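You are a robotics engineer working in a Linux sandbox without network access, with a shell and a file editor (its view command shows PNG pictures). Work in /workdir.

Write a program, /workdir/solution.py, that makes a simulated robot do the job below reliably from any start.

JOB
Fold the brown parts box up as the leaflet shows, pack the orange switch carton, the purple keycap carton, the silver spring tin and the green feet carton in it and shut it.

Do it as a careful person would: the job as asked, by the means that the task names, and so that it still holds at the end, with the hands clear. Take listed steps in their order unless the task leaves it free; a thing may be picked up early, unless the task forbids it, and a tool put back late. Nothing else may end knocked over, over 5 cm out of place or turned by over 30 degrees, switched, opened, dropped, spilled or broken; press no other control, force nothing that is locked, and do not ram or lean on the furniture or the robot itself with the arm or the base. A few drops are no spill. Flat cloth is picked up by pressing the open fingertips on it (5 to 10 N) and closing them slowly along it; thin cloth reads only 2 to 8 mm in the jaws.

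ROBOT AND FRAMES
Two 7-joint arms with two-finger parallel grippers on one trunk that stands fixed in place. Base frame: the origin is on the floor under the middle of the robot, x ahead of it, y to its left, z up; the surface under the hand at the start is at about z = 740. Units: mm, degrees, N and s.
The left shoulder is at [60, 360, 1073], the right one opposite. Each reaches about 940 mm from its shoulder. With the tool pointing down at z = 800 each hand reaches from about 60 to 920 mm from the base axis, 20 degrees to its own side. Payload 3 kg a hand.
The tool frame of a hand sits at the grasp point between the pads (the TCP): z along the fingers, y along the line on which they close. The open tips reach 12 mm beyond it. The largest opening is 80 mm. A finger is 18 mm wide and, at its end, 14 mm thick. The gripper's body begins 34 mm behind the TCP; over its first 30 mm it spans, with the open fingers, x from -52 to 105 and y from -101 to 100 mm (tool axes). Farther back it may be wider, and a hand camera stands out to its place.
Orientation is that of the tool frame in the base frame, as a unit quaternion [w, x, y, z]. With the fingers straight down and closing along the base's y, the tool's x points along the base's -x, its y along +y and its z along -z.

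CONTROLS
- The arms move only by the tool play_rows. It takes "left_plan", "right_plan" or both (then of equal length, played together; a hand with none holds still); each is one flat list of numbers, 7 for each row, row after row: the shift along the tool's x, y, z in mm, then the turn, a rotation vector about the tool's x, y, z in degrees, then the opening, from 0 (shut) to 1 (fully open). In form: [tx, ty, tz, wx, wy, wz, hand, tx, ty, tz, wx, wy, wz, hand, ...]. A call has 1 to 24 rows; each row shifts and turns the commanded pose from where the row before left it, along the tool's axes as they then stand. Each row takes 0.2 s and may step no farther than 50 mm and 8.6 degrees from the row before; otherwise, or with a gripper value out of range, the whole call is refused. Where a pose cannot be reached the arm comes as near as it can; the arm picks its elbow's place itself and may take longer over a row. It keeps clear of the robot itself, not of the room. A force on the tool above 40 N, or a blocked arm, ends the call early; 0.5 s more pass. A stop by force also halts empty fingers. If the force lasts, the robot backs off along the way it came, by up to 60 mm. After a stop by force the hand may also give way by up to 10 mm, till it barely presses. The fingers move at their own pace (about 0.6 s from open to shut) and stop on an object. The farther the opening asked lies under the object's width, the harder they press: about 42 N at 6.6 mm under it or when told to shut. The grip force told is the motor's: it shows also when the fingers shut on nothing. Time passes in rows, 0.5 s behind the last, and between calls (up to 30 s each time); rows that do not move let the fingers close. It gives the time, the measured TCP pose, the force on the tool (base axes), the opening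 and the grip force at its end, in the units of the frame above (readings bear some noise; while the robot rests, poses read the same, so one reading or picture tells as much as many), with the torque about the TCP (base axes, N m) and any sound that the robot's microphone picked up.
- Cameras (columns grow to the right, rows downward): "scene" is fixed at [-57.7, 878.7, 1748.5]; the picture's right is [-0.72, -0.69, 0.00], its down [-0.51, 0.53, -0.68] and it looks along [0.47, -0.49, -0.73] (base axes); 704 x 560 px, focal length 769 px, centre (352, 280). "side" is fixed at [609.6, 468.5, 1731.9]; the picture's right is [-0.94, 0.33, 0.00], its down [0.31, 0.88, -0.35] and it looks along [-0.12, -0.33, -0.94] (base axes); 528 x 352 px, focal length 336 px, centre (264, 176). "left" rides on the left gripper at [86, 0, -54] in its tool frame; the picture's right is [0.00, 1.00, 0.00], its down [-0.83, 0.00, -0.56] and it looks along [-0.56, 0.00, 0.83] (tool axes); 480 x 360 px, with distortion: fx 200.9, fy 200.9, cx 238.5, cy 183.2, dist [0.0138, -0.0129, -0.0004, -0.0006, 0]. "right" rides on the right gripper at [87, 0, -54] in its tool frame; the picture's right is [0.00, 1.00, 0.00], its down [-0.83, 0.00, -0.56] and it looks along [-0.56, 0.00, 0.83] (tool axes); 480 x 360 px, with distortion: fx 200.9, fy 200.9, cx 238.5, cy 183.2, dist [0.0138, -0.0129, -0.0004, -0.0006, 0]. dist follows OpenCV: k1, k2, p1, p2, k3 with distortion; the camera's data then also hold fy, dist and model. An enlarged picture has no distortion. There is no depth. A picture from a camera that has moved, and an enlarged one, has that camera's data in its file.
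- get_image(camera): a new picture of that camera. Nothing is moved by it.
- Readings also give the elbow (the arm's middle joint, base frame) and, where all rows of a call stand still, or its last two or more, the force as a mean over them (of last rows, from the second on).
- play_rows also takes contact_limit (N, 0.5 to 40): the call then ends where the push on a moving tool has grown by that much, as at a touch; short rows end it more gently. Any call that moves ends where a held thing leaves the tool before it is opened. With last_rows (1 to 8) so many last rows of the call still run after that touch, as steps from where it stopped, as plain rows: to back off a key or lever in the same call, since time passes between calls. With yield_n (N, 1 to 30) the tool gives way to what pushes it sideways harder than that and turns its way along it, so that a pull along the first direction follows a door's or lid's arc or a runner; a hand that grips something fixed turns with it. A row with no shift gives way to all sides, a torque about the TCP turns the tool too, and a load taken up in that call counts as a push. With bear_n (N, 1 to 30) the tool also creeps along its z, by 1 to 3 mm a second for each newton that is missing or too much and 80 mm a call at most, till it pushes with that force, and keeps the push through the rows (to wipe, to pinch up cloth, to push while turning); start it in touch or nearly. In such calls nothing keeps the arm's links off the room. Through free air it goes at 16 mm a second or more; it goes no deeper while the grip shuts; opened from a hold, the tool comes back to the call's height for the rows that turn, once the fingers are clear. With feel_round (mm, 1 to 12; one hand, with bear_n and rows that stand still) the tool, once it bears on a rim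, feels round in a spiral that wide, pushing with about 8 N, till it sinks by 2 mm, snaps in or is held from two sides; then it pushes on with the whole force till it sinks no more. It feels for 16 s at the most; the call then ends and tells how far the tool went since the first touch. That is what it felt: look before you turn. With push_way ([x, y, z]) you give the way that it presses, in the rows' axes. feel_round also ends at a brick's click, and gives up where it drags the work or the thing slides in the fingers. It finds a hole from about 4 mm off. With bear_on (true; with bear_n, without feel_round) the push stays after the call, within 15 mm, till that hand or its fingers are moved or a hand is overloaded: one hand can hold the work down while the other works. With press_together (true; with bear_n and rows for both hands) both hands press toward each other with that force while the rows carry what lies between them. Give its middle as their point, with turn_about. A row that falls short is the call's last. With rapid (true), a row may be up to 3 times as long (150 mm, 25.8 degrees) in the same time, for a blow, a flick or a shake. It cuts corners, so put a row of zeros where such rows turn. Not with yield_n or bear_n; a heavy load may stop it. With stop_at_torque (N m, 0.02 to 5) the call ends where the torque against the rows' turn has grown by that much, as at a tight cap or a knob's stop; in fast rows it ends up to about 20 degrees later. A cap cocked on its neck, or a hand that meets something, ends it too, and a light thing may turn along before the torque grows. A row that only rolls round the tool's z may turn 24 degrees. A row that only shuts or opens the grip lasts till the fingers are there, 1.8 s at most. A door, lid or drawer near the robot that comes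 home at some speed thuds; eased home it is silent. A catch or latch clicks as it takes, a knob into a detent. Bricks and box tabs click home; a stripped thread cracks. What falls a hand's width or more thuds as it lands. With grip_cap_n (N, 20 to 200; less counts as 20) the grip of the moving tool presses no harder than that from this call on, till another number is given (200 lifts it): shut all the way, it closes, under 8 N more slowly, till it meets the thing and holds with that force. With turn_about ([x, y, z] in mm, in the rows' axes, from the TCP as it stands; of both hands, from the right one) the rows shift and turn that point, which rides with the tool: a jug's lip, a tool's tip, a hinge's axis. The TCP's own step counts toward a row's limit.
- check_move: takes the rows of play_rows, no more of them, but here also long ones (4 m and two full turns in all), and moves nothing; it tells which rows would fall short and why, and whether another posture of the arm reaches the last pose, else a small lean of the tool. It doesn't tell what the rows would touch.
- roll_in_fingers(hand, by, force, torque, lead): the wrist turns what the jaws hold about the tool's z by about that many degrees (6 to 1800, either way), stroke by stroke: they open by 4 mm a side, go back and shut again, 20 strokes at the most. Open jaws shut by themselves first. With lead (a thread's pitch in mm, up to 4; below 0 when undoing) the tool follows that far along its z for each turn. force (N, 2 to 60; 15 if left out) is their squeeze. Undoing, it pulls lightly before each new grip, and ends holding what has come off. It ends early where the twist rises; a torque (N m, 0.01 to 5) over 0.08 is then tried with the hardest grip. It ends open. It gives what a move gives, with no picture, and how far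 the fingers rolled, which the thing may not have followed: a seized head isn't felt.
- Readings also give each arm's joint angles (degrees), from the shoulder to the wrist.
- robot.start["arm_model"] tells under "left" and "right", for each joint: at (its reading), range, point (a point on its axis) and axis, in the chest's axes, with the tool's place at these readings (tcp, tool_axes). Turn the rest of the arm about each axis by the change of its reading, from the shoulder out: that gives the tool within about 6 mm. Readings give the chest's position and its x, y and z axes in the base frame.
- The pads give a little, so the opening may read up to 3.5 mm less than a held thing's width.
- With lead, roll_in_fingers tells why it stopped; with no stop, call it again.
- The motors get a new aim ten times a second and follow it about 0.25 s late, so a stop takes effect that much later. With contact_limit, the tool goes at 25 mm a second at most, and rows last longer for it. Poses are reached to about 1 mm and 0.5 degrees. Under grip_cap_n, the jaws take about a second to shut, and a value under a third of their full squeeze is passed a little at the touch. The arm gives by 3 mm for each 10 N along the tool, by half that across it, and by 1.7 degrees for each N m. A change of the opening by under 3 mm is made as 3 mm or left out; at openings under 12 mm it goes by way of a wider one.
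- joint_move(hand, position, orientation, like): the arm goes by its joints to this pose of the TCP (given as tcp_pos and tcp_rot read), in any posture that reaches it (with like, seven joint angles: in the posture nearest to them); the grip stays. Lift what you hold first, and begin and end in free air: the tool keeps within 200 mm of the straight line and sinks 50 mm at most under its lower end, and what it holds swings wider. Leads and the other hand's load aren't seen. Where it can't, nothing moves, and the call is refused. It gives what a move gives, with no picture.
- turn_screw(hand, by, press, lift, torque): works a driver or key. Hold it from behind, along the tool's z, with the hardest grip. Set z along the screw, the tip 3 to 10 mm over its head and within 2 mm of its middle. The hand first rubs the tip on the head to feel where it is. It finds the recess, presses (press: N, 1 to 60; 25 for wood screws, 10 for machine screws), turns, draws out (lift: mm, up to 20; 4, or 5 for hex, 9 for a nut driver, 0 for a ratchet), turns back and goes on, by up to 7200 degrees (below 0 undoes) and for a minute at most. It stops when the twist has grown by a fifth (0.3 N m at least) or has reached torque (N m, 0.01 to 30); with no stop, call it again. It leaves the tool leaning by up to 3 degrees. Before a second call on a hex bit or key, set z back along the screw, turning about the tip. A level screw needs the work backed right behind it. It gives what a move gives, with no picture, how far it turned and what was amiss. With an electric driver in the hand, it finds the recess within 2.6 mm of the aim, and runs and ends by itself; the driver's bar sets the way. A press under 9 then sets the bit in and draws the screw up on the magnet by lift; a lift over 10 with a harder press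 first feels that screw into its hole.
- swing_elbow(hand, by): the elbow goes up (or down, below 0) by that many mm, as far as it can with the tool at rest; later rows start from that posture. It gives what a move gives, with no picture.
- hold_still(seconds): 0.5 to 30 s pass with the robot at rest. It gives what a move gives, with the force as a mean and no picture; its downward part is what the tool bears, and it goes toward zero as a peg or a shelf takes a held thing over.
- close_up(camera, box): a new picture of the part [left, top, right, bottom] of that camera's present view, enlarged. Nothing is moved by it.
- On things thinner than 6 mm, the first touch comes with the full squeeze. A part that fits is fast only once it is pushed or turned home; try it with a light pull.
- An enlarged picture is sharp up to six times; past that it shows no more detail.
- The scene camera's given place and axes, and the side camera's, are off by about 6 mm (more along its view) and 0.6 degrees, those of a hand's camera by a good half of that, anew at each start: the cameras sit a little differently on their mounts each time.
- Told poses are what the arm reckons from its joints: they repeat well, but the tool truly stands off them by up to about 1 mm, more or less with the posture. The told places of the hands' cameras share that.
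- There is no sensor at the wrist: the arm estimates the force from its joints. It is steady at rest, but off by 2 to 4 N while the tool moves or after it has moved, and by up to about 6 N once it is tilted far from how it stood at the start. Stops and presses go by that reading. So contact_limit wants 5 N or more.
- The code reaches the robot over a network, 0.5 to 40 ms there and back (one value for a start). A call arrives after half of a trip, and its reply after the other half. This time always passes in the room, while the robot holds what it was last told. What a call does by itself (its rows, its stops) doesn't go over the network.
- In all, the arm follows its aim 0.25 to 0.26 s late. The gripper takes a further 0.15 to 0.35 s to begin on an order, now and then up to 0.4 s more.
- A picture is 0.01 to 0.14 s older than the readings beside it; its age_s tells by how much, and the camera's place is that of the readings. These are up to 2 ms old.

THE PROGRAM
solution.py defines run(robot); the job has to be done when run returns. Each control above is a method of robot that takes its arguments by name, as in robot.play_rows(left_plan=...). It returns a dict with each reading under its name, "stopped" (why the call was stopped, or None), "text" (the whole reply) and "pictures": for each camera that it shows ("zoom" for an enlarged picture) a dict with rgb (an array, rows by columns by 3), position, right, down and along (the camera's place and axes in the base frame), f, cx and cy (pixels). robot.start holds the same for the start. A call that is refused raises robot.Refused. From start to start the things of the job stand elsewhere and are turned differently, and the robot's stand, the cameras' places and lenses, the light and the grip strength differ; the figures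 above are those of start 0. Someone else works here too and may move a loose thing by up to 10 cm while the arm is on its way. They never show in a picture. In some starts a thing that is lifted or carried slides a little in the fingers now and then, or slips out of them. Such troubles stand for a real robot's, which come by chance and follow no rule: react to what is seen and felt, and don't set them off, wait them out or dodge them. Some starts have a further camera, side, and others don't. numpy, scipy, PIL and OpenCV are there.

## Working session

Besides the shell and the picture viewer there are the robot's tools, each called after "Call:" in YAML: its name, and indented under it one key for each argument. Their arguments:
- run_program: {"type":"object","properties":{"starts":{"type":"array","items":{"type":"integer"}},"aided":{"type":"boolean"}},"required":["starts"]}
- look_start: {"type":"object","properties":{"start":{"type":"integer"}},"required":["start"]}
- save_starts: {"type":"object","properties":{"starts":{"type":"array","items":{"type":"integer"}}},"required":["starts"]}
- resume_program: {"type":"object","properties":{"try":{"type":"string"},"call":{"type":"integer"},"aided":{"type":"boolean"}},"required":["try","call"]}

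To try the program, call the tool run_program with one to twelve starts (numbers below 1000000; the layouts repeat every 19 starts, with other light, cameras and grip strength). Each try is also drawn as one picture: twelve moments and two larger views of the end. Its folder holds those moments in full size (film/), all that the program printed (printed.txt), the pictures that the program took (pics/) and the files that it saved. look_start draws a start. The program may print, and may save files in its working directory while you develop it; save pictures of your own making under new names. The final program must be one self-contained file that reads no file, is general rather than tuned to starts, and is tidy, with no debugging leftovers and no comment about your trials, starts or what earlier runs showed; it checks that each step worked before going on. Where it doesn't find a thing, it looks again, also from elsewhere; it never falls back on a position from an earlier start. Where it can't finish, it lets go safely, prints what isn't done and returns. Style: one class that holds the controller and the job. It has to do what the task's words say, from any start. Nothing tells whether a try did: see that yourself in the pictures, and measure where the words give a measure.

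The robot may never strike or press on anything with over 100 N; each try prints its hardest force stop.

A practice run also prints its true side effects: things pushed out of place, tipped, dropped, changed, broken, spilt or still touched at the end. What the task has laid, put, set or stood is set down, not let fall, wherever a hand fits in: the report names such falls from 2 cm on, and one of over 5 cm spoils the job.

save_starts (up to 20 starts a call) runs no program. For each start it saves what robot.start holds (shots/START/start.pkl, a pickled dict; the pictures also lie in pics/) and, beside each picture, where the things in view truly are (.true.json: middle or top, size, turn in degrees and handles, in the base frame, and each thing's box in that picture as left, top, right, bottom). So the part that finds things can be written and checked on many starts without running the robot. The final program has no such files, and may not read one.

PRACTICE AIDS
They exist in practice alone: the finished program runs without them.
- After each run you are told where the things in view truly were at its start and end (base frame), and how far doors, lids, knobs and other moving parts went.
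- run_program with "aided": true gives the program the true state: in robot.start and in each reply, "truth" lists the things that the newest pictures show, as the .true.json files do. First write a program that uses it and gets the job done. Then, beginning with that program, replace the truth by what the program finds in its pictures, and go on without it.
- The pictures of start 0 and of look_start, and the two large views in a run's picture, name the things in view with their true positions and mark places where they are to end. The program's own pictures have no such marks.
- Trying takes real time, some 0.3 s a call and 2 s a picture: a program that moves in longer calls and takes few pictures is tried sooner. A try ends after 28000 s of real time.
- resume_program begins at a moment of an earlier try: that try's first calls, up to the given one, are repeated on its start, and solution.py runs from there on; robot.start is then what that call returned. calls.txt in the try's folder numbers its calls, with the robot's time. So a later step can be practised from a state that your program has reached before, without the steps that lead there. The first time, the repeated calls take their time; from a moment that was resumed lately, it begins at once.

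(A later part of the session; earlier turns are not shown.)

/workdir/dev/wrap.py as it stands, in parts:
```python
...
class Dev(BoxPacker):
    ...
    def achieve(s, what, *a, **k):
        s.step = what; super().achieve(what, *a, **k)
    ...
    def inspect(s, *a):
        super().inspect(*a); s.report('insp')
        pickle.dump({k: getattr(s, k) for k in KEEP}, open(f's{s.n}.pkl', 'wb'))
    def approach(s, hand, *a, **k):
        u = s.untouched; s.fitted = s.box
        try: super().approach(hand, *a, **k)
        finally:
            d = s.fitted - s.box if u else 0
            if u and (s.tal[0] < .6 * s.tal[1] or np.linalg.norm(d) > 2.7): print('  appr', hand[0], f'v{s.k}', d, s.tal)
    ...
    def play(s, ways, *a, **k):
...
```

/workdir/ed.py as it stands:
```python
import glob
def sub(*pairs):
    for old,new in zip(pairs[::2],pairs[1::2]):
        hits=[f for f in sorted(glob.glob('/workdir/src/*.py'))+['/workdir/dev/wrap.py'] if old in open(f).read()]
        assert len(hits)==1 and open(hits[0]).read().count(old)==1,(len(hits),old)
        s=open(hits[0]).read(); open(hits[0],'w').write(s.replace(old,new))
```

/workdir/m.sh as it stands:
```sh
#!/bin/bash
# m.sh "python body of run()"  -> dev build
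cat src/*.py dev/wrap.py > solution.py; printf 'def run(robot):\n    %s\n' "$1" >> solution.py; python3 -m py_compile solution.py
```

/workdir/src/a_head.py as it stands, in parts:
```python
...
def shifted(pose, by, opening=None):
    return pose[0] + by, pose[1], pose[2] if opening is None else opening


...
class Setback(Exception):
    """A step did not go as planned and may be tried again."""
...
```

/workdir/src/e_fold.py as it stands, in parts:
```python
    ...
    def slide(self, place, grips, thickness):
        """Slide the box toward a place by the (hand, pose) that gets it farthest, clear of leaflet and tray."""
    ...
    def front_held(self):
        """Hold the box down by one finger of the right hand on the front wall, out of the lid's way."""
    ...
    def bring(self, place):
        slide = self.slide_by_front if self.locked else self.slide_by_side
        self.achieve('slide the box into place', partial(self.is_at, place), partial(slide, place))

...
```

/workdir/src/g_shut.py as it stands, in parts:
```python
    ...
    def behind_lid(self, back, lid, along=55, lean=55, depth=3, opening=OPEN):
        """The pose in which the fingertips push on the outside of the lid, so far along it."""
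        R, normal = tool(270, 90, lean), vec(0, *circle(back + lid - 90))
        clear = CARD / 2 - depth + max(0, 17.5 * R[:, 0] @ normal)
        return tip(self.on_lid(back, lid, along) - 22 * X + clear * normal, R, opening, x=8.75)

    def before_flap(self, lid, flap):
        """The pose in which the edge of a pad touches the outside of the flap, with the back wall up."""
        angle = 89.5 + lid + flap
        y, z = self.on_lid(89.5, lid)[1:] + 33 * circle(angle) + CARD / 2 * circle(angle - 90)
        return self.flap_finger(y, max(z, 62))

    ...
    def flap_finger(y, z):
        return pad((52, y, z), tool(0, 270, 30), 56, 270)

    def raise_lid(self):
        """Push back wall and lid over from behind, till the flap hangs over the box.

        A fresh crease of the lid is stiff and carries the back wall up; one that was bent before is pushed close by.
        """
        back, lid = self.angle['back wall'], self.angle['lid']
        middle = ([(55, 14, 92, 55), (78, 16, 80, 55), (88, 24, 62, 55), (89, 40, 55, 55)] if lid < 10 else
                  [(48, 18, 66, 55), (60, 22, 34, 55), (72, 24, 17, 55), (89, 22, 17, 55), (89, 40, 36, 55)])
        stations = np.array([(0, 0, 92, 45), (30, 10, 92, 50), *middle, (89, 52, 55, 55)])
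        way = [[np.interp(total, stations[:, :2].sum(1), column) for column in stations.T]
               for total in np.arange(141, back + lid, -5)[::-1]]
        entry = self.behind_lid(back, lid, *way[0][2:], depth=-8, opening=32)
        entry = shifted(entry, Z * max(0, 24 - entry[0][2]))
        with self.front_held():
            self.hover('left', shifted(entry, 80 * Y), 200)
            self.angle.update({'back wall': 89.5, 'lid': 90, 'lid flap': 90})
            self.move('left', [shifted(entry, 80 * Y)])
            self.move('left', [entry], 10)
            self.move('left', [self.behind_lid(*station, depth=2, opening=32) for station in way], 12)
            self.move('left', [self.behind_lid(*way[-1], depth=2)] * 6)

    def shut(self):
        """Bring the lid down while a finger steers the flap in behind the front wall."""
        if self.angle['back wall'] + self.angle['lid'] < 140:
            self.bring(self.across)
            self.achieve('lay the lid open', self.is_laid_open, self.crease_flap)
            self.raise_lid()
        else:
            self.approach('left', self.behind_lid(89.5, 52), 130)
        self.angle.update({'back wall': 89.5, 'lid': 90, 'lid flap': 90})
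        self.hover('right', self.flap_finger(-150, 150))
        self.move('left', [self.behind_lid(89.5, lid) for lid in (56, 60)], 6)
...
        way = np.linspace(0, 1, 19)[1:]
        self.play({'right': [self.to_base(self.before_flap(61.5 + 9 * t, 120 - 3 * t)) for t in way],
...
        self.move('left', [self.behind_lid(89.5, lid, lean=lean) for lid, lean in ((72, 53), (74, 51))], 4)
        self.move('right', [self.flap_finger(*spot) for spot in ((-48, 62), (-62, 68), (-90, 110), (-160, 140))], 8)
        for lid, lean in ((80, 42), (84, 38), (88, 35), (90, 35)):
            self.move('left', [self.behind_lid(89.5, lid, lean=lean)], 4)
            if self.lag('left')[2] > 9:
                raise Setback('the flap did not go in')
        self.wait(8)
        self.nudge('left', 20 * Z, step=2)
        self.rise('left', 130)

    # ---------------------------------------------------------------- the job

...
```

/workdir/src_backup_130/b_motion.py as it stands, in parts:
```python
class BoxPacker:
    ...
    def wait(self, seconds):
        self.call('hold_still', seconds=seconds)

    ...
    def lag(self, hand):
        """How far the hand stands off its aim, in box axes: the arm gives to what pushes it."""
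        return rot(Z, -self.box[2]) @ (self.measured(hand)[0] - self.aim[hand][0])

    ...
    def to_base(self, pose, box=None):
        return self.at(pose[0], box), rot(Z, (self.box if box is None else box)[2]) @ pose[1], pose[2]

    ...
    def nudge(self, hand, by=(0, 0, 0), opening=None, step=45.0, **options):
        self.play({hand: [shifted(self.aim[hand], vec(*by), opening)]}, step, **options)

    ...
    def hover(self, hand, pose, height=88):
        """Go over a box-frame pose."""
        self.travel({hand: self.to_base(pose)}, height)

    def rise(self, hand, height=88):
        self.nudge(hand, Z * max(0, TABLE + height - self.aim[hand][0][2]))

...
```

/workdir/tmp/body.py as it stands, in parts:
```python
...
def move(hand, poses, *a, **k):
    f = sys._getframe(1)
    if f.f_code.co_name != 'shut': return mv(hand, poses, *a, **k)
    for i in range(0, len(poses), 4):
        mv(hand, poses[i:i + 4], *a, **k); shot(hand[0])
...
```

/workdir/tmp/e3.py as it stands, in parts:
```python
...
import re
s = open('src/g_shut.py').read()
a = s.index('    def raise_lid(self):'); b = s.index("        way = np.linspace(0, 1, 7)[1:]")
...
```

```bash
cd /workdir; cat > tmp/e7.py <<'EOF'
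s = open('src/g_shut.py').read()
a = s.index('    def shut(self):'); b = s.index("    # ---------------------------------------------------------------- the job")
s = s[:a] + '''    def steer_flap(self):
        """Bring the lid down while a finger turns the flap in behind the front wall, slowly, or the box would slide."""
        self.hover('right', self.flap_finger(-150, 150))
        self.move('left', [self.behind_lid(89.5, lid) for lid in (56, 60)], 6)
        self.move('right', [self.flap_finger(*spot) for spot in ((-66, 140), (-70, 94))], 12)
        self.move('right', [self.before_flap(61.5, flap) for flap in np.linspace(60, 120, 48)])
        way = np.linspace(0, 1, 19)[1:]
        self.play({'right': [self.to_base(self.before_flap(61.5 + 9 * t, 120 - 3 * t)) for t in way],
                   'left': [self.to_base(self.behind_lid(89.5, 60 + 9 * t)) for t in way]})
        self.move('left', [self.behind_lid(89.5, lid, lean=lean) for lid, lean in ((72, 53), (74, 51))], 4)
        self.move('right', [self.flap_finger(*spot) for spot in ((-48, 62), (-62, 68), (-90, 110), (-160, 140))], 8)

    def press_lid(self):
        for lid, lean in ((80, 42), (84, 38), (88, 35), (90, 35)):
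            self.move('left', [self.behind_lid(89.5, lid, lean=lean)], 4)
            if self.lag('left')[2] > 9:
                raise Setback('the flap did not go in')
        self.wait(8)
        self.nudge('left', 20 * Z, step=2)
        self.rise('left', 130)

    def shut(self):
        if self.angle['back wall'] + self.angle['lid'] < 140:
            self.bring(self.across)
            self.achieve('lay the lid open', self.is_laid_open, self.crease_flap)
            self.raise_lid()
        else:
            self.approach('left', self.behind_lid(89.5, 52), 130)
        self.angle.update({'back wall': 89.5, 'lid': 90, 'lid flap': 90})
        self.steer_flap()
        self.press_lid()

''' + s[b:]
s = s.replace('''            self.angle.update({'back wall': 89.5, 'lid': 90, 'lid flap': 90})
            self.move('left', [shifted(entry, 80 * Y)])''', '''            self.angle.update({'back wall': 45, 'lid': 30})
            self.move('left', [shifted(entry, 80 * Y)])''')
open('src/g_shut.py', 'w').write(s)
EOF
python3 tmp/e7.py; sed -n 1,45p src/g_shut.py; cat src/*.py | awk 'length>120'
cp -r src src_backup_148; ./m.sh "start(robot).do_job()"
```

```text
    # ---------------------------------------------------------------- shutting

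    def behind_lid(self, back, lid, along=55, lean=55, depth=3, opening=OPEN):
        """The pose in which the fingertips push on the outside of the lid, so far along it."""
        R, normal = tool(270, 90, lean), vec(0, *circle(back + lid - 90))
        clear = CARD / 2 - depth + max(0, 17.5 * R[:, 0] @ normal)
        return tip(self.on_lid(back, lid, along) - 22 * X + clear * normal, R, opening, x=8.75)

    def before_flap(self, lid, flap):
        """The pose in which the edge of a pad touches the outside of the flap, with the back wall up."""
        angle = 89.5 + lid + flap
        y, z = self.on_lid(89.5, lid)[1:] + 33 * circle(angle) + CARD / 2 * circle(angle - 90)
        return self.flap_finger(y, max(z, 62))

    @staticmethod
    def flap_finger(y, z):
        return pad((52, y, z), tool(0, 270, 30), 56, 270)

    def raise_lid(self):
        """Push back wall and lid over from behind, till the flap hangs over the box.

        A fresh crease of the lid is stiff and carries the back wall up; one that was bent before is pushed close by.
        """
        back, lid = self.angle['back wall'], self.angle['lid']
        middle = ([(55, 14, 92, 55), (78, 16, 80, 55), (88, 24, 62, 55), (89, 40, 55, 55)] if lid < 10 else
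                  [(48, 18, 66, 55), (60, 22, 34, 55), (72, 24, 17, 55), (89, 22, 17, 55), (89, 40, 36, 55)])
        stations = np.array([(0, 0, 92, 45), (30, 10, 92, 50), *middle, (89, 52, 55, 55)])
        way = [[np.interp(total, stations[:, :2].sum(1), column) for column in stations.T]
               for total in np.arange(141, back + lid, -5)[::-1]]
        entry = self.behind_lid(back, lid, *way[0][2:], depth=-8, opening=32)
        entry = shifted(entry, Z * max(0, 24 - entry[0][2]))
        with self.front_held():
            self.hover('left', shifted(entry, 80 * Y), 200)
            self.angle.update({'back wall': 45, 'lid': 30})
            self.move('left', [shifted(entry, 80 * Y)])
            self.move('left', [entry], 10)
            self.move('left', [self.behind_lid(*station, depth=2, opening=32) for station in way], 12)
            self.move('left', [self.behind_lid(*way[-1], depth=2)] * 6)

    def steer_flap(self):
        """Bring the lid down while a finger turns the flap in behind the front wall, slowly, or the box would slide."""
        self.hover('right', self.flap_finger(-150, 150))
        self.move('left', [self.behind_lid(89.5, lid) for lid in (56, 60)], 6)
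        self.move('right', [self.flap_finger(*spot) for spot in ((-66, 140), (-70, 94))], 12)
```

```bash
cd /workdir; cat > tmp/e8.py <<'EOF'
from ed import sub
sub("""            before, self.untouched = dict(self.angle), True
""", """            before = dict(self.angle)
""")
sub("""            self.inspect(before)
        if not done():""", """            self.inspect(before)
            self.untouched = True
        if not done():""")
EOF
PYTHONPATH=$PYTHONPATH:. python3 tmp/e8.py; ./m.sh "start(robot).do_job()"
```

```text
(no output)
```

Call:
run_program:
  starts: [6005,6008,6009,6010,6011,6013,6014,6015,6018,6020]
  aided: true

```text
start 6005: the program ran to its end; ended at 991 s after 589 calls; force stops 0; side effects: none; picture: runs/149_start6005/film.png
truly, at the start (base frame, mm): brown parts box middle [487.0, 187.0, 741.0], turned 44.0 degrees; orange switch carton middle [433.0, -98.0, 754.0], turned -7.0 degrees; brown parts box inside top [486.0, 189.0, 743.0], turned 44.0 degrees; purple keycap carton middle [514.0, -190.0, 753.0], turned -14.0 degrees; silver spring tin middle [415.0, -172.0, 753.0], turned -10.0 degrees; green feet carton middle [532.0, -116.0, 753.0], turned -4.0 degrees; blue order tray middle [471.0, -144.0, 746.0], turned -10.0 degrees; brown parts box right side middle [574.0, 272.0, 741.0], turned to 0.0 degrees (shut 90.0, open 0.0); brown parts box back wall middle [427.0, 249.0, 741.0], turned to -0.0 degrees (shut 90.0, open 0.0); brown parts box right back ear middle [514.0, 333.0, 741.0], turned to 0.0 degrees (shut 90.0, open 0.0); brown parts box front wall middle [547.0, 126.0, 741.0], turned to -0.0 degrees (shut 90.0, open 0.0); brown parts box right front ear middle [635.0, 209.0,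 741.0], turned to -0.0 degrees (shut 90.0, open 0.0); brown parts box wall top middle [567.0, 106.0, 741.0], turned to -0.0 degrees (shut 90.0, open 0.0); brown parts box inner wall middle [586.0, 86.0, 741.0], turned to -0.0 degrees (shut 90.0, open 0.0); brown parts box left front ear middle [461.0, 40.0, 741.0], turned to -0.0 degrees (shut 90.0, open 0.0); brown parts box lid middle [371.0, 308.0, 741.0], turned to -0.0 degrees (shut 90.0, open 0.0)
truly, at the end (base frame, mm): brown parts box middle [499.0, 148.0, 741.0], turned -24.0 degrees; orange switch carton middle [509.0, 172.0, 753.0], turned 156.0 degrees; brown parts box inside top [499.0, 150.0, 743.0], turned -24.0 degrees; purple keycap carton middle [490.0, 129.0, 752.0], turned -24.0 degrees; green feet carton middle [441.0, 176.0, 752.0], turned -114.0 degrees; brown parts box wall top middle [475.0, 95.0, 791.0], turned to 87.9 degrees (shut 90.0, open 0.0); brown parts box right front ear middle [536.0, 67.0, 766.0], turned to 89.6 degrees (shut 90.0, open 0.0); brown parts box front wall middle [473.0, 91.0, 766.0], turned to 89.4 degrees (shut 90.0, open 0.0); brown parts box inner wall middle [476.0, 98.0, 767.0], turned to 91.3 degrees (shut 90.0, open 0.0); brown parts box lid flap middle [478.0, 102.0, 766.0], turned to 85.2 degrees (shut 90.0, open 0.0); brown parts box lid middle [501.0, 154.0, 788.0], turned to 94.5 degrees (shut 90.0, open 0.0); brown parts box right lid wing middle [584.0, 115.0, 770.0], turned to 90.3 degrees (shut 90.0, open 0.0); brown parts box right side middle [587.0, 109.0, 766.0], turned to 89.6 degrees (shut 90.0, open 0.0); brown parts box left front ear middle [413.0, 122.0, 766.0], turned to 89.6 degrees (shut 90.0, open 0.0); brown parts box left back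 ear middle [459.0, 230.0, 766.0], turned to 89.4 degrees (shut 90.0, open 0.0); brown parts box back wall middle [524.0, 205.0, 766.0], turned to 87.5 degrees (shut 90.0, open 0.0)
truly, parts that move: brown parts box right side turns from 90 (shut) to 0 (open) degrees: 0 at the start, 0 to 138.5 on the way, 89.6 at the end; brown parts box back wall turns from 90 (shut) to 0 (open) degrees: -0 at the start, -1.1 to 90.6 on the way, 87.5 at the end; brown parts box right back ear turns from 90 (shut) to 0 (open) degrees: 0 at the start, -8.2 to 145.8 on the way, 89.4 at the end; brown parts box front wall turns from 90 (shut) to 0 (open) degrees: -0 at the start, -0 to 91.1 on the way, 89.4 at the end; brown parts box right front ear turns from 90 (shut) to 0 (open) degrees: -0 at the start, -8.2 to 144.4 on the way, 89.6 at the end; brown parts box wall top turns from 90 (shut) to 0 (open) degrees: -0 at the start, -0 to 93.5 on the way, 87.9 at the end; brown parts box inner wall turns from 90 (shut) to 0 (open) degrees: -0 at the start, -0 to 108.4 on the way, 91.3 at the end; brown parts box left front ear turns from 90 (shut) to 0 (open) degrees: -0 at the start, -8.8 to 144.9 on the way, 89.6 at the end

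start 6008: the program ran to its end; ended at 1040 s after 607 calls; force stops 0; side effects: none; picture: runs/149_start6008/film.png
truly, at the start (base frame, mm): brown parts box middle [554.0, 134.0, 741.0], turned -78.0 degrees; orange switch carton middle [437.0, -211.0, 754.0], turned 50.0 degrees; brown parts box inside top [556.0, 134.0, 743.0], turned -78.0 degrees; purple keycap carton middle [558.0, -193.0, 753.0], turned 43.0 degrees; silver spring tin middle [490.0, -266.0, 753.0], turned 47.0 degrees; green feet carton middle [505.0, -137.0, 753.0], turned 53.0 degrees; blue order tray middle [496.0, -204.0, 746.0], turned 47.0 degrees; brown parts box back wall middle [639.0, 151.0, 741.0], turned to -0.0 degrees (shut 90.0, open 0.0); brown parts box lid middle [718.0, 167.0, 741.0], turned to -0.0 degrees (shut 90.0, open 0.0); brown parts box left lid wing middle [699.0, 276.0, 741.0], turned to 0.0 degrees (shut 90.0, open 0.0); brown parts box left back ear middle [614.0, 270.0, 741.0], turned to 0.0 degrees (shut 90.0, open 0.0); brown parts box lid flap middle [793.0, 183.0, 741.0], turned to 0.0 degrees (shut 90.0, open 0.0); brown parts box right lid wing middle [743.0, 60.0, 741.0], turned to 0.0 degrees (shut 90.0, open 0.0); brown parts box right back ear middle [663.0, 33.0, 741.0], turned to 0.0 degrees (shut 90.0, open 0.0); brown parts box left side middle [530.0, 253.0, 741.0], turned to 0.0 degrees (shut 90.0, open 0.0); teal t-shirt middle [529.0, -536.0, 786.0], its own corners (two of the hem, then the upper outer ends) [[627.0, -579.0, 742.0], [595.0, -560.0, 741.0], [626.0, -496.0, 770.0], [625.0, -510.0, 744.0]], the middle of its top edge [470.0, -515.0, 819.0], 12% lying open
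truly, at the end (base frame, mm): brown parts box middle [502.0, 150.0, 741.0], turned -24.0 degrees; orange switch carton middle [512.0, 173.0, 753.0], turned -24.0 degrees; brown parts box inside top [502.0, 151.0, 743.0], turned -24.0 degrees; purple keycap carton middle [492.0, 130.0, 752.0], turned -24.0 degrees; silver spring tin middle [560.0, 123.0, 752.0], turned 49.0 degrees; green feet carton middle [443.0, 177.0, 752.0], turned -113.0 degrees; brown parts box wall top middle [478.0, 96.0, 791.0], turned to 86.4 degrees (shut 90.0, open 0.0); brown parts box right front ear middle [540.0, 69.0, 766.0], turned to 89.6 degrees (shut 90.0, open 0.0); brown parts box front wall middle [477.0, 93.0, 766.0], turned to 89.4 degrees (shut 90.0, open 0.0); brown parts box inner wall middle [480.0, 100.0, 767.0], turned to 92.7 degrees (shut 90.0, open 0.0); brown parts box lid flap middle [482.0, 104.0, 768.0], turned to 85.9 degrees (shut 90.0, open 0.0); brown parts box lid middle [504.0, 156.0, 789.0], turned to 93.8 degrees (shut 90.0, open 0.0); brown parts box right lid wing middle [588.0, 118.0, 771.0], turned to 91.1 degrees (shut 90.0, open 0.0); brown parts box right side middle [590.0, 111.0, 766.0], turned to 89.5 degrees (shut 90.0, open 0.0); brown parts box left front ear middle [416.0, 123.0, 766.0], turned to 89.6 degrees (shut 90.0, open 0.0); brown parts box left back ear middle [462.0, 231.0, 766.0], turned to 89.4 degrees (shut 90.0, open 0.0)
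truly, parts that move: brown parts box back wall turns from 90 (shut) to 0 (open) degrees: -0 at the start, -1 to 90.6 on the way, 87.5 at the end; brown parts box lid turns from 90 (shut) to 0 (open) degrees: -0 at the start, -2 to 93.8 on the way, 93.8 at the end; brown parts box left lid wing turns from 90 (shut) to 0 (open) degrees: 0 at the start, 0 to 153.6 on the way, 90.6 at the end; brown parts box left back ear turns from 90 (shut) to 0 (open) degrees: 0 at the start, -8.9 to 145.6 on the way, 89.4 at the end; brown parts box lid flap turns from 90 (shut) to 0 (open) degrees: 0 at the start, 0 to 118.9 on the way, 85.9 at the end; brown parts box right lid wing turns from 90 (shut) to 0 (open) degrees: 0 at the start, 0 to 154.6 on the way, 91.1 at the end; brown parts box right back ear turns from 90 (shut) to 0 (open) degrees: 0 at the start, -7.7 to 145.5 on the way, 89.4 at the end; brown parts box left side turns from 90 (shut) to 0 (open) degrees: 0 at the start, 0 to 138.9 on the way, 89.5 at the end

start 6009: the program ran to its end; ended at 1016 s after 611 calls; force stops 0; side effects: none; picture: runs/149_start6009/film.png
truly, at the start (base frame, mm): brown parts box middle [642.0, 201.0, 741.0], turned -47.0 degrees; orange switch carton middle [608.0, -155.0, 754.0], turned -15.0 degrees; brown parts box inside top [643.0, 203.0, 743.0], turned -47.0 degrees; purple keycap carton middle [675.0, -257.0, 753.0], turned -22.0 degrees; silver spring tin middle [580.0, -226.0, 753.0], turned -18.0 degrees; green feet carton middle [703.0, -186.0, 753.0], turned -12.0 degrees; brown parts box left side middle [559.0, 290.0, 741.0], turned to 0.0 degrees (shut 90.0, open 0.0); brown parts box back wall middle [705.0, 260.0, 741.0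], turned to -0.0 degrees (shut 90.0, open 0.0); brown parts box left back ear middle [622.0, 348.0, 741.0], turned to 0.0 degrees (shut 90.0, open 0.0); brown parts box front wall middle [578.0, 143.0, 741.0], turned to -0.0 degrees (shut 90.0, open 0.0); brown parts box left front ear middle [495.0, 231.0, 741.0], turned to -0.0 degrees (shut 90.0, open 0.0); blue order tray middle [639.0, -205.0, 746.0], turned -18.0 degrees; brown parts box lid middle [764.0, 315.0, 741.0], turned to -0.0 degrees (shut 90.0, open 0.0); brown parts box left lid wing middle [691.0, 398.0, 741.0], turned to 0.0 degrees (shut 90.0, open 0.0); brown parts box wall top middle [558.0, 124.0, 741.0], turned to -0.0 degrees (shut 90.0, open 0.0); brown parts box right side middle [724.0, 113.0, 741.0], turned to 0.0 degrees (shut 90.0, open 0.0)
truly, at the end (base frame, mm): brown parts box middle [535.0, 148.0, 741.0], turned -25.0 degrees; orange switch carton middle [548.0, 171.0, 753.0], turned 155.0 degrees; brown parts box inside top [536.0, 150.0, 743.0], turned -25.0 degrees; purple keycap carton middle [527.0, 130.0, 752.0], turned -25.0 degrees; silver spring tin middle [591.0, 120.0, 752.0], turned -17.0 degrees; green feet carton middle [480.0, 174.0, 752.0], turned -115.0 degrees; brown parts box wall top middle [511.0, 95.0, 791.0], turned to 88.2 degrees (shut 90.0, open 0.0); brown parts box right front ear middle [572.0, 67.0, 766.0], turned to 89.6 degrees (shut 90.0, open 0.0); brown parts box front wall middle [510.0, 92.0, 766.0], turned to 89.4 degrees (shut 90.0, open 0.0); brown parts box inner wall middle [513.0, 98.0, 767.0], turned to 90.9 degrees (shut 90.0, open 0.0); brown parts box lid flap middle [514.0, 103.0, 767.0], turned to 85.8 degrees (shut 90.0, open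 0.0); brown parts box right lid wing middle [621.0, 114.0, 771.0], turned to 89.9 degrees (shut 90.0, open 0.0); brown parts box lid middle [538.0, 155.0, 789.0], turned to 93.9 degrees (shut 90.0, open 0.0); brown parts box right side middle [623.0, 108.0, 766.0], turned to 89.5 degrees (shut 90.0, open 0.0); brown parts box left front ear middle [450.0, 123.0, 766.0], turned to 89.6 degrees (shut 90.0, open 0.0); brown parts box left back ear middle [497.0, 230.0, 766.0], turned to 89.4 degrees (shut 90.0, open 0.0)
truly, parts that move: brown parts box left side turns from 90 (shut) to 0 (open) degrees: 0 at the start, 0 to 139.1 on the way, 89.5 at the end; brown parts box back wall turns from 90 (shut) to 0 (open) degrees: -0 at the start, -0.9 to 90.6 on the way, 87.7 at the end; brown parts box left back ear turns from 90 (shut) to 0 (open) degrees: 0 at the start, -9.5 to 145.6 on the way, 89.4 at the end; brown parts box front wall turns from 90 (shut) to 0 (open) degrees: -0 at the start, -0 to 91.2 on the way, 89.4 at the end; brown parts box left front ear turns from 90 (shut) to 0 (open) degrees: -0 at the start, -9.5 to 144.5 on the way, 89.6 at the end; brown parts box lid turns from 90 (shut) to 0 (open) degrees: -0 at the start, -0.4 to 93.9 on the way, 93.9 at the end; brown parts box left lid wing turns from 90 (shut) to 0 (open) degrees: 0 at the start, 0 to 154.2 on the way, 90.9 at the end; brown parts box wall top turns from 90 (shut) to 0 (open) degrees: -0 at the start, -0 to 92.1 on the way, 88.2 at the end

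start 6010: the program ran to its end; ended at 991 s after 590 calls; force stops 0; side effects: none; picture: runs/149_start6010/film.png
truly, at the start (base frame, mm): brown parts box middle [581.0, 241.0, 741.0], turned 57.0 degrees; orange switch carton middle [668.0, -126.0, 754.0], turned -25.0 degrees; brown parts box inside top [580.0, 242.0, 743.0], turned 57.0 degrees; purple keycap carton middle [717.0, -238.0, 753.0], turned -32.0 degrees; silver spring tin middle [628.0, -191.0, 753.0], turned -28.0 degrees; green feet carton middle [757.0, -173.0, 753.0], turned -22.0 degrees; blue order tray middle [690.0, -181.0, 746.0], turned -28.0 degrees; brown parts box back wall middle [509.0, 288.0, 741.0], turned to -0.0 degrees (shut 90.0, open 0.0); brown parts box left back ear middle [443.0, 187.0, 741.0], turned to 0.0 degrees (shut 90.0, open 0.0); brown parts box left side middle [515.0, 139.0, 741.0], turned to 0.0 degrees (shut 90.0, open 0.0); brown parts box lid middle [441.0, 332.0, 741.0], turned to -0.0 degrees (shut 90.0, open 0.0); teal t-shirt middle [629.0, -486.0, 786.0], its own corners (two of the hem, then the upper outer ends) [[727.0, -529.0, 742.0], [695.0, -510.0, 741.0], [725.0, -446.0, 770.0], [725.0, -461.0, 744.0]], the middle of its top edge [570.0, -465.0, 819.0], 12% lying open; brown parts box front wall middle [653.0, 193.0, 741.0], turned to -0.0 degrees (shut 90.0, open 0.0); brown parts box right back ear middle [576.0, 389.0, 741.0], turned to 0.0 degrees (shut 90.0, open 0.0); brown parts box left lid wing middle [379.0, 242.0, 741.0], turned to 0.0 degrees (shut 90.0, open 0.0); brown parts box right side middle [648.0, 342.0, 741.0], turned to -0.0 degrees (shut 90.0, open 0.0)
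truly, at the end (base frame, mm): brown parts box middle [529.0, 148.0, 741.0], turned -24.0 degrees; orange switch carton middle [541.0, 171.0, 753.0], turned 156.0 degrees; brown parts box inside top [530.0, 150.0, 743.0], turned -24.0 degrees; silver spring tin middle [586.0, 121.0, 752.0], turned -27.0 degrees; green feet carton middle [469.0, 174.0, 752.0], turned -114.0 degrees; brown parts box wall top middle [505.0, 95.0, 791.0], turned to 87.3 degrees (shut 90.0, open 0.0); brown parts box right front ear middle [567.0, 67.0, 766.0], turned to 89.6 degrees (shut 90.0, open 0.0); brown parts box front wall middle [504.0, 92.0, 766.0], turned to 89.4 degrees (shut 90.0, open 0.0); brown parts box inner wall middle [507.0, 98.0, 767.0], turned to 91.8 degrees (shut 90.0, open 0.0); brown parts box lid flap middle [508.0, 102.0, 765.0], turned to 84.8 degrees (shut 90.0, open 0.0); brown parts box lid middle [532.0, 154.0, 788.0], turned to 94.9 degrees (shut 90.0, open 0.0); brown parts box right lid wing middle [615.0, 115.0, 770.0], turned to 90.5 degrees (shut 90.0, open 0.0); brown parts box right side middle [617.0, 109.0, 766.0], turned to 89.7 degrees (shut 90.0, open 0.0); brown parts box left front ear middle [444.0, 122.0, 766.0], turned to 89.6 degrees (shut 90.0, open 0.0); brown parts box left back ear middle [490.0, 230.0, 766.0], turned to 89.4 degrees (shut 90.0, open 0.0); brown parts box back wall middle [554.0, 205.0, 766.0], turned to 87.9 degrees (shut 90.0, open 0.0)
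truly, parts that move: brown parts box back wall turns from 90 (shut) to 0 (open) degrees: -0 at the start, -1.1 to 91.2 on the way, 87.9 at the end; brown parts box left back ear turns from 90 (shut) to 0 (open) degrees: 0 at the start, -11.6 to 145.7 on the way, 89.4 at the end; brown parts box left side turns from 90 (shut) to 0 (open) degrees: 0 at the start, 0 to 140.1 on the way, 89.7 at the end; brown parts box lid turns from 90 (shut) to 0 (open) degrees: -0 at the start, -0.6 to 94.9 on the way, 94.9 at the end; brown parts box front wall turns from 90 (shut) to 0 (open) degrees: -0 at the start, -0 to 91.1 on the way, 89.4 at the end; brown parts box right back ear turns from 90 (shut) to 0 (open) degrees: 0 at the start, -10.2 to 145.5 on the way, 89.6 at the end; brown parts box left lid wing turns from 90 (shut) to 0 (open) degrees: 0 at the start, 0 to 153.2 on the way, 90.2 at the end; brown parts box right side turns from 90 (shut) to 0 (open) degrees: -0 at the start, -0 to 139.5 on the way, 89.7 at the end

start 6011: the program ran to its end; ended at 997 s after 588 calls; force stops 0; side effects: none; picture: runs/149_start6011/film.png
truly, at the start (base frame, mm): brown parts box middle [555.0, 112.0, 741.0], turned -99.0 degrees; orange switch carton middle [617.0, -130.0, 754.0], turned -69.0 degrees; brown parts box inside top [556.0, 112.0, 743.0], turned -99.0 degrees; purple keycap carton middle [574.0, -244.0, 753.0], turned -76.0 degrees; silver spring tin middle [543.0, -149.0, 753.0], turned -72.0 degrees; green feet carton middle [648.0, -225.0, 753.0], turned -66.0 degrees; brown parts box left side middle [574.0, 232.0, 741.0], turned to 0.0 degrees (shut 90.0, open 0.0); brown parts box back wall middle [640.0, 98.0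, 741.0], turned to -0.0 degrees (shut 90.0, open 0.0); brown parts box left back ear middle [659.0, 218.0, 741.0], turned to 0.0 degrees (shut 90.0, open 0.0); brown parts box front wall middle [470.0, 126.0, 741.0], turned to -0.0 degrees (shut 90.0, open 0.0); brown parts box left front ear middle [488.0, 246.0, 741.0], turned to -0.0 degrees (shut 90.0, open 0.0); brown parts box wall top middle [442.0, 131.0, 741.0], turned to -0.0 degrees (shut 90.0, open 0.0); brown parts box lid middle [720.0, 85.0, 741.0], turned to -0.0 degrees (shut 90.0, open 0.0); brown parts box left lid wing middle [740.0, 193.0, 741.0], turned to 0.0 degrees (shut 90.0, open 0.0); brown parts box inner wall middle [415.0, 135.0, 741.0], turned to -0.0 degrees (shut 90.0, open 0.0); brown parts box right side middle [535.0, -7.0, 741.0], turned to 0.0 degrees (shut 90.0, open 0.0)
truly, at the end (base frame, mm): brown parts box middle [501.0, 148.0, 741.0], turned -24.0 degrees; orange switch carton middle [512.0, 171.0, 753.0], turned 155.0 degrees; brown parts box inside top [502.0, 149.0, 743.0], turned -24.0 degrees; purple keycap carton middle [493.0, 130.0, 752.0], turned -24.0 degrees; silver spring tin middle [560.0, 119.0, 752.0], turned -71.0 degrees; green feet carton middle [444.0, 174.0, 752.0], turned -113.0 degrees; brown parts box wall top middle [477.0, 94.0, 791.0], turned to 87.0 degrees (shut 90.0, open 0.0); brown parts box right front ear middle [539.0, 67.0, 766.0], turned to 89.6 degrees (shut 90.0, open 0.0); brown parts box front wall middle [476.0, 91.0, 766.0], turned to 89.4 degrees (shut 90.0, open 0.0); brown parts box inner wall middle [479.0, 98.0, 767.0], turned to 92.2 degrees (shut 90.0, open 0.0); brown parts box lid flap middle [480.0, 102.0, 767.0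], turned to 86.2 degrees (shut 90.0, open 0.0); brown parts box lid middle [504.0, 154.0, 789.0], turned to 93.7 degrees (shut 90.0, open 0.0); brown parts box right lid wing middle [587.0, 114.0, 771.0], turned to 89.9 degrees (shut 90.0, open 0.0); brown parts box right side middle [589.0, 108.0, 766.0], turned to 89.5 degrees (shut 90.0, open 0.0); brown parts box left back ear middle [462.0, 229.0, 766.0], turned to 89.5 degrees (shut 90.0, open 0.0); brown parts box left front ear middle [416.0, 122.0, 766.0], turned to 89.6 degrees (shut 90.0, open 0.0)
truly, parts that move: brown parts box left side turns from 90 (shut) to 0 (open) degrees: 0 at the start, 0 to 139.3 on the way, 89.5 at the end; brown parts box back wall turns from 90 (shut) to 0 (open) degrees: -0 at the start, -1.1 to 90.9 on the way, 88.2 at the end; brown parts box left back ear turns from 90 (shut) to 0 (open) degrees: 0 at the start, -9.9 to 145.3 on the way, 89.5 at the end; brown parts box front wall turns from 90 (shut) to 0 (open) degrees: -0 at the start, -0 to 91.2 on the way, 89.4 at the end; brown parts box left front ear turns from 90 (shut) to 0 (open) degrees: -0 at the start, -9.9 to 144.7 on the way, 89.6 at the end; brown parts box wall top turns from 90 (shut) to 0 (open) degrees: -0 at the start, -0 to 88.5 on the way, 87 at the end; brown parts box lid turns from 90 (shut) to 0 (open) degrees: -0 at the start, -0.4 to 93.7 on the way, 93.7 at the end; brown parts box left lid wing turns from 90 (shut) to 0 (open) degrees: 0 at the start, 0 to 152.9 on the way, 90 at the end

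start 6013: the program ran to its end; ended at 977 s after 590 calls; force stops 0; side effects: none; picture: runs/149_start6013/film.png
truly, at the start (base frame, mm): brown parts box middle [470.0, 262.0, 741.0], turned -133.0 degrees; orange switch carton middle [456.0, -127.0, 754.0], turned -45.0 degrees; brown parts box inside top [471.0, 261.0, 743.0], turned -133.0 degrees; purple keycap carton middle [464.0, -248.0, 753.0], turned -52.0 degrees; silver spring tin middle [397.0, -174.0, 753.0], turned -48.0 degrees; green feet carton middle [523.0, -201.0, 753.0], turned -42.0 degrees; brown parts box left back ear middle [615.0, 291.0, 741.0], turned to 0.0 degrees (shut 90.0, open 0.0); brown parts box left lid wing middle [669.0, 225.0, 741.0], turned to 0.0 degrees (shut 90.0, open 0.0); brown parts box back wall middle [532.0, 203.0, 741.0], turned to -0.0 degrees (shut 90.0, open 0.0); brown parts box lid middle [591.0, 147.0, 741.0], turned to -0.0 degrees (shut 90.0, open 0.0); brown parts box left side middle [553.0, 350.0, 741.0], turned to 0.0 degrees (shut 90.0, open 0.0); blue order tray middle [458.0, -186.0, 746.0], turned -48.0 degrees; brown parts box lid flap middle [647.0, 95.0, 741.0], turned to 0.0 degrees (shut 90.0, open 0.0); brown parts box left front ear middle [489.0, 410.0, 741.0], turned to -0.0 degrees (shut 90.0, open 0.0); brown parts box right lid wing middle [518.0, 65.0, 741.0], turned to 0.0 degrees (shut 90.0, open 0.0); parts box leaflet middle [905.0, 132.0, 873.0], turned -88.0 degrees
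truly, at the end (base frame, mm): brown parts box middle [498.0, 148.0, 741.0], turned -24.0 degrees; orange switch carton middle [509.0, 171.0, 753.0], turned 156.0 degrees; brown parts box inside top [499.0, 149.0, 743.0], turned -24.0 degrees; silver spring tin middle [556.0, 120.0, 752.0], turned -47.0 degrees; green feet carton middle [440.0, 174.0, 752.0], turned -114.0 degrees; brown parts box wall top middle [475.0, 94.0, 791.0], turned to 88.4 degrees (shut 90.0, open 0.0); brown parts box right front ear middle [536.0, 67.0, 766.0], turned to 89.6 degrees (shut 90.0, open 0.0); brown parts box front wall middle [473.0, 91.0, 766.0], turned to 89.4 degrees (shut 90.0, open 0.0); brown parts box inner wall middle [476.0, 98.0, 767.0], turned to 90.8 degrees (shut 90.0, open 0.0); brown parts box lid flap middle [478.0, 102.0, 765.0], turned to 84.4 degrees (shut 90.0, open 0.0); brown parts box lid middle [501.0, 154.0, 788.0], turned to 95.3 degrees (shut 90.0, open 0.0); brown parts box right lid wing middle [585.0, 115.0, 770.0], turned to 89.7 degrees (shut 90.0, open 0.0); brown parts box right side middle [587.0, 109.0, 766.0], turned to 89.7 degrees (shut 90.0, open 0.0); brown parts box left front ear middle [413.0, 122.0, 766.0], turned to 89.6 degrees (shut 90.0, open 0.0); brown parts box left back ear middle [459.0, 229.0, 766.0], turned to 89.5 degrees (shut 90.0, open 0.0); brown parts box back wall middle [524.0, 205.0, 766.0], turned to 87.6 degrees (shut 90.0, open 0.0)
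truly, parts that move: brown parts box left back ear turns from 90 (shut) to 0 (open) degrees: 0 at the start, -10.4 to 145.4 on the way, 89.5 at the end; brown parts box left lid wing turns from 90 (shut) to 0 (open) degrees: 0 at the start, 0 to 154.9 on the way, 91.2 at the end; brown parts box back wall turns from 90 (shut) to 0 (open) degrees: -0 at the start, -1.1 to 90.9 on the way, 87.6 at the end; brown parts box lid turns from 90 (shut) to 0 (open) degrees: -0 at the start, -0.5 to 95.3 on the way, 95.3 at the end; brown parts box left side turns from 90 (shut) to 0 (open) degrees: 0 at the start, 0 to 139.5 on the way, 89.7 at the end; brown parts box lid flap turns from 90 (shut) to 0 (open) degrees: 0 at the start, 0 to 119.4 on the way, 84.4 at the end; brown parts box left front ear turns from 90 (shut) to 0 (open) degrees: -0 at the start, -10.4 to 144.3 on the way, 89.6 at the end; brown parts box right lid wing turns from 90 (shut) to 0 (open) degrees: 0 at the start, 0 to 152.6 on the way, 89.7 at the end

start 6014: the program ran to its end; ended at 991 s after 589 calls; force stops 0; side effects: none; picture: runs/149_start6014/film.png
truly, at the start (base frame, mm): brown parts box middle [512.0, 193.0, 741.0], turned 0.0 degrees; orange switch carton middle [486.0, -265.0, 754.0], turned -167.0 degrees; brown parts box inside top [512.0, 195.0, 743.0], turned 0.0 degrees; purple keycap carton middle [380.0, -207.0, 753.0], turned -174.0 degrees; silver spring tin middle [478.0, -190.0, 753.0], turned -170.0 degrees; green feet carton middle [388.0, -283.0, 753.0], turned -164.0 degrees; brown parts box right side middle [633.0, 194.0, 741.0], turned to 0.0 degrees (shut 90.0, open 0.0); brown parts box right back ear middle [633.0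, 279.0, 741.0], turned to 0.0 degrees (shut 90.0, open 0.0); brown parts box back wall middle [512.0, 280.0, 741.0], turned to -0.0 degrees (shut 90.0, open 0.0); blue order tray middle [435.0, -236.0, 746.0], turned -170.0 degrees; brown parts box right front ear middle [633.0, 106.0, 741.0], turned to -0.0 degrees (shut 90.0, open 0.0); brown parts box front wall middle [512.0, 107.0, 741.0], turned to -0.0 degrees (shut 90.0, open 0.0); brown parts box right lid wing middle [621.0, 364.0, 741.0], turned to 0.0 degrees (shut 90.0, open 0.0); teal t-shirt middle [479.0, -536.0, 786.0], its own corners (two of the hem, then the upper outer ends) [[577.0, -579.0, 742.0], [545.0, -560.0, 741.0], [576.0, -496.0, 770.0], [575.0, -510.0, 744.0]], the middle of its top edge [420.0, -515.0, 819.0], 12% lying open; brown parts box lid middle [511.0, 361.0, 741.0], turned to -0.0 degrees (shut 90.0, open 0.0); brown parts box wall top middle [512.0, 79.0, 741.0], turned to -0.0 degrees (shut 90.0, open 0.0)
truly, at the end (base frame, mm): brown parts box middle [500.0, 150.0, 741.0], turned -24.0 degrees; orange switch carton middle [511.0, 173.0, 753.0], turned 155.0 degrees; brown parts box inside top [500.0, 151.0, 743.0], turned -24.0 degrees; purple keycap carton middle [490.0, 131.0, 752.0], turned 156.0 degrees; silver spring tin middle [556.0, 121.0, 752.0], turned -169.0 degrees; green feet carton middle [443.0, 175.0, 752.0], turned 65.0 degrees; brown parts box wall top middle [476.0, 96.0, 791.0], turned to 86.5 degrees (shut 90.0, open 0.0); brown parts box right front ear middle [538.0, 69.0, 766.0], turned to 89.6 degrees (shut 90.0, open 0.0); brown parts box front wall middle [475.0, 93.0, 766.0], turned to 89.4 degrees (shut 90.0, open 0.0); brown parts box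 inner wall middle [477.0, 100.0, 767.0], turned to 92.7 degrees (shut 90.0, open 0.0); brown parts box lid flap middle [479.0, 104.0, 765.0], turned to 84.8 degrees (shut 90.0, open 0.0); brown parts box lid middle [503.0, 156.0, 788.0], turned to 94.9 degrees (shut 90.0, open 0.0); brown parts box right lid wing middle [586.0, 117.0, 770.0], turned to 89.6 degrees (shut 90.0, open 0.0); brown parts box right side middle [588.0, 110.0, 766.0], turned to 89.7 degrees (shut 90.0, open 0.0); brown parts box left back ear middle [460.0, 231.0, 766.0], turned to 89.5 degrees (shut 90.0, open 0.0); brown parts box left front ear middle [414.0, 124.0, 766.0], turned to 89.6 degrees (shut 90.0, open 0.0)
truly, parts that move: brown parts box right side turns from 90 (shut) to 0 (open) degrees: 0 at the start, 0 to 137.4 on the way, 89.7 at the end; brown parts box right back ear turns from 90 (shut) to 0 (open) degrees: 0 at the start, -5.8 to 145.3 on the way, 89.6 at the end; brown parts box back wall turns from 90 (shut) to 0 (open) degrees: -0 at the start, -1.1 to 90.6 on the way, 87.6 at the end; brown parts box right front ear turns from 90 (shut) to 0 (open) degrees: -0 at the start, -5.8 to 144.7 on the way, 89.6 at the end; brown parts box front wall turns from 90 (shut) to 0 (open) degrees: -0 at the start, -0 to 91.2 on the way, 89.4 at the end; brown parts box right lid wing turns from 90 (shut) to 0 (open) degrees: 0 at the start, 0 to 152.3 on the way, 89.6 at the end; brown parts box lid turns from 90 (shut) to 0 (open) degrees: -0 at the start, -0.5 to 94.9 on the way, 94.9 at the end; brown parts box wall top turns from 90 (shut) to 0 (open) degrees: -0 at the start, -0 to 88.4 on the way, 86.5 at the end

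start 6015: the program ran to its end; ended at 987 s after 587 calls; force stops 0; side effects: none; picture: runs/149_start6015/film.png
truly, at the start (base frame, mm): brown parts box middle [491.0, 319.0, 741.0], turned 23.0 degrees; orange switch carton middle [462.0, -117.0, 754.0], turned 15.0 degrees; brown parts box inside top [490.0, 320.0, 743.0], turned 23.0 degrees; purple keycap carton middle [570.0, -172.0, 753.0], turned 8.0 degrees; silver spring tin middle [473.0, -193.0, 753.0], turned 12.0 degrees; green feet carton middle [559.0, -96.0, 753.0], turned 18.0 degrees; blue order tray middle [514.0, -145.0, 746.0], turned 12.0 degrees; brown parts box front wall middle [524.0, 239.0, 741.0], turned to -0.0 degrees (shut 90.0, open 0.0); brown parts box right front ear middle [636.0, 285.0, 741.0], turned to -0.0 degrees (shut 90.0, open 0.0); brown parts box wall top middle [535.0, 213.0, 741.0], turned to -0.0 degrees (shut 90.0, open 0.0); brown parts box inner wall middle [546.0, 188.0, 741.0], turned to -0.0 degrees (shut 90.0, open 0.0); brown parts box right side middle [602.0, 366.0, 741.0], turned to 0.0 degrees (shut 90.0, open 0.0); teal t-shirt middle [529.0, -486.0, 786.0], its own corners (two of the hem, then the upper outer ends) [[627.0, -529.0, 742.0], [595.0, -510.0, 741.0], [625.0, -446.0, 770.0], [625.0, -461.0, 744.0]], the middle of its top edge [470.0, -465.0, 819.0], 12% lying open; brown parts box back wall middle [457.0, 398.0, 741.0], turned to -0.0 degrees (shut 90.0, open 0.0); brown parts box right back ear middle [569.0, 445.0, 741.0], turned to 0.0 degrees (shut 90.0, open 0.0); brown parts box left front ear middle [413.0, 191.0, 741.0], turned to -0.0 degrees (shut 90.0, open 0.0)
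truly, at the end (base frame, mm): brown parts box middle [498.0, 150.0, 741.0], turned -24.0 degrees; orange switch carton middle [508.0, 173.0, 753.0], turned -24.0 degrees; brown parts box inside top [499.0, 151.0, 743.0], turned -24.0 degrees; green feet carton middle [440.0, 175.0, 752.0], turned -115.0 degrees; brown parts box wall top middle [475.0, 96.0, 791.0], turned to 87.7 degrees (shut 90.0, open 0.0); brown parts box right front ear middle [536.0, 69.0, 766.0], turned to 89.6 degrees (shut 90.0, open 0.0); brown parts box front wall middle [473.0, 93.0, 766.0], turned to 89.4 degrees (shut 90.0, open 0.0); brown parts box inner wall middle [476.0, 100.0, 767.0], turned to 91.5 degrees (shut 90.0, open 0.0); brown parts box lid flap middle [478.0, 104.0, 767.0], turned to 85.5 degrees (shut 90.0, open 0.0); brown parts box lid middle [501.0, 156.0, 789.0], turned to 94.2 degrees (shut 90.0, open 0.0); brown parts box right lid wing middle [584.0, 117.0, 771.0], turned to 89.9 degrees (shut 90.0, open 0.0); brown parts box right side middle [587.0, 110.0, 766.0], turned to 89.5 degrees (shut 90.0, open 0.0); brown parts box left front ear middle [413.0, 124.0, 766.0], turned to 89.6 degrees (shut 90.0, open 0.0); brown parts box left back ear middle [459.0, 231.0, 766.0], turned to 89.5 degrees (shut 90.0, open 0.0); brown parts box back wall middle [524.0, 207.0, 766.0], turned to 87.5 degrees (shut 90.0, open 0.0); blue order tray middle [514.0, -145.0, 746.0], turned 12.0 degrees
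truly, parts that move: brown parts box front wall turns from 90 (shut) to 0 (open) degrees: -0 at the start, -0 to 91.1 on the way, 89.4 at the end; brown parts box right front ear turns from 90 (shut) to 0 (open) degrees: -0 at the start, -10.1 to 144.7 on the way, 89.6 at the end; brown parts box wall top turns from 90 (shut) to 0 (open) degrees: -0 at the start, -0 to 95.1 on the way, 87.7 at the end; brown parts box inner wall turns from 90 (shut) to 0 (open) degrees: -0 at the start, -0 to 108.9 on the way, 91.5 at the end; brown parts box right side turns from 90 (shut) to 0 (open) degrees: 0 at the start, 0 to 139.4 on the way, 89.5 at the end; brown parts box back wall turns from 90 (shut) to 0 (open) degrees: -0 at the start, -1.1 to 91.2 on the way, 87.5 at the end; brown parts box right back ear turns from 90 (shut) to 0 (open) degrees: 0 at the start, -10 to 145.4 on the way, 89.5 at the end; brown parts box left front ear turns from 90 (shut) to 0 (open) degrees: -0 at the start, -11.5 to 144.7 on the way, 89.6 at the end

start 6018: the program ran to its end; ended at 1034 s after 616 calls; force stops 0; side effects: none; picture: runs/149_start6018/film.png
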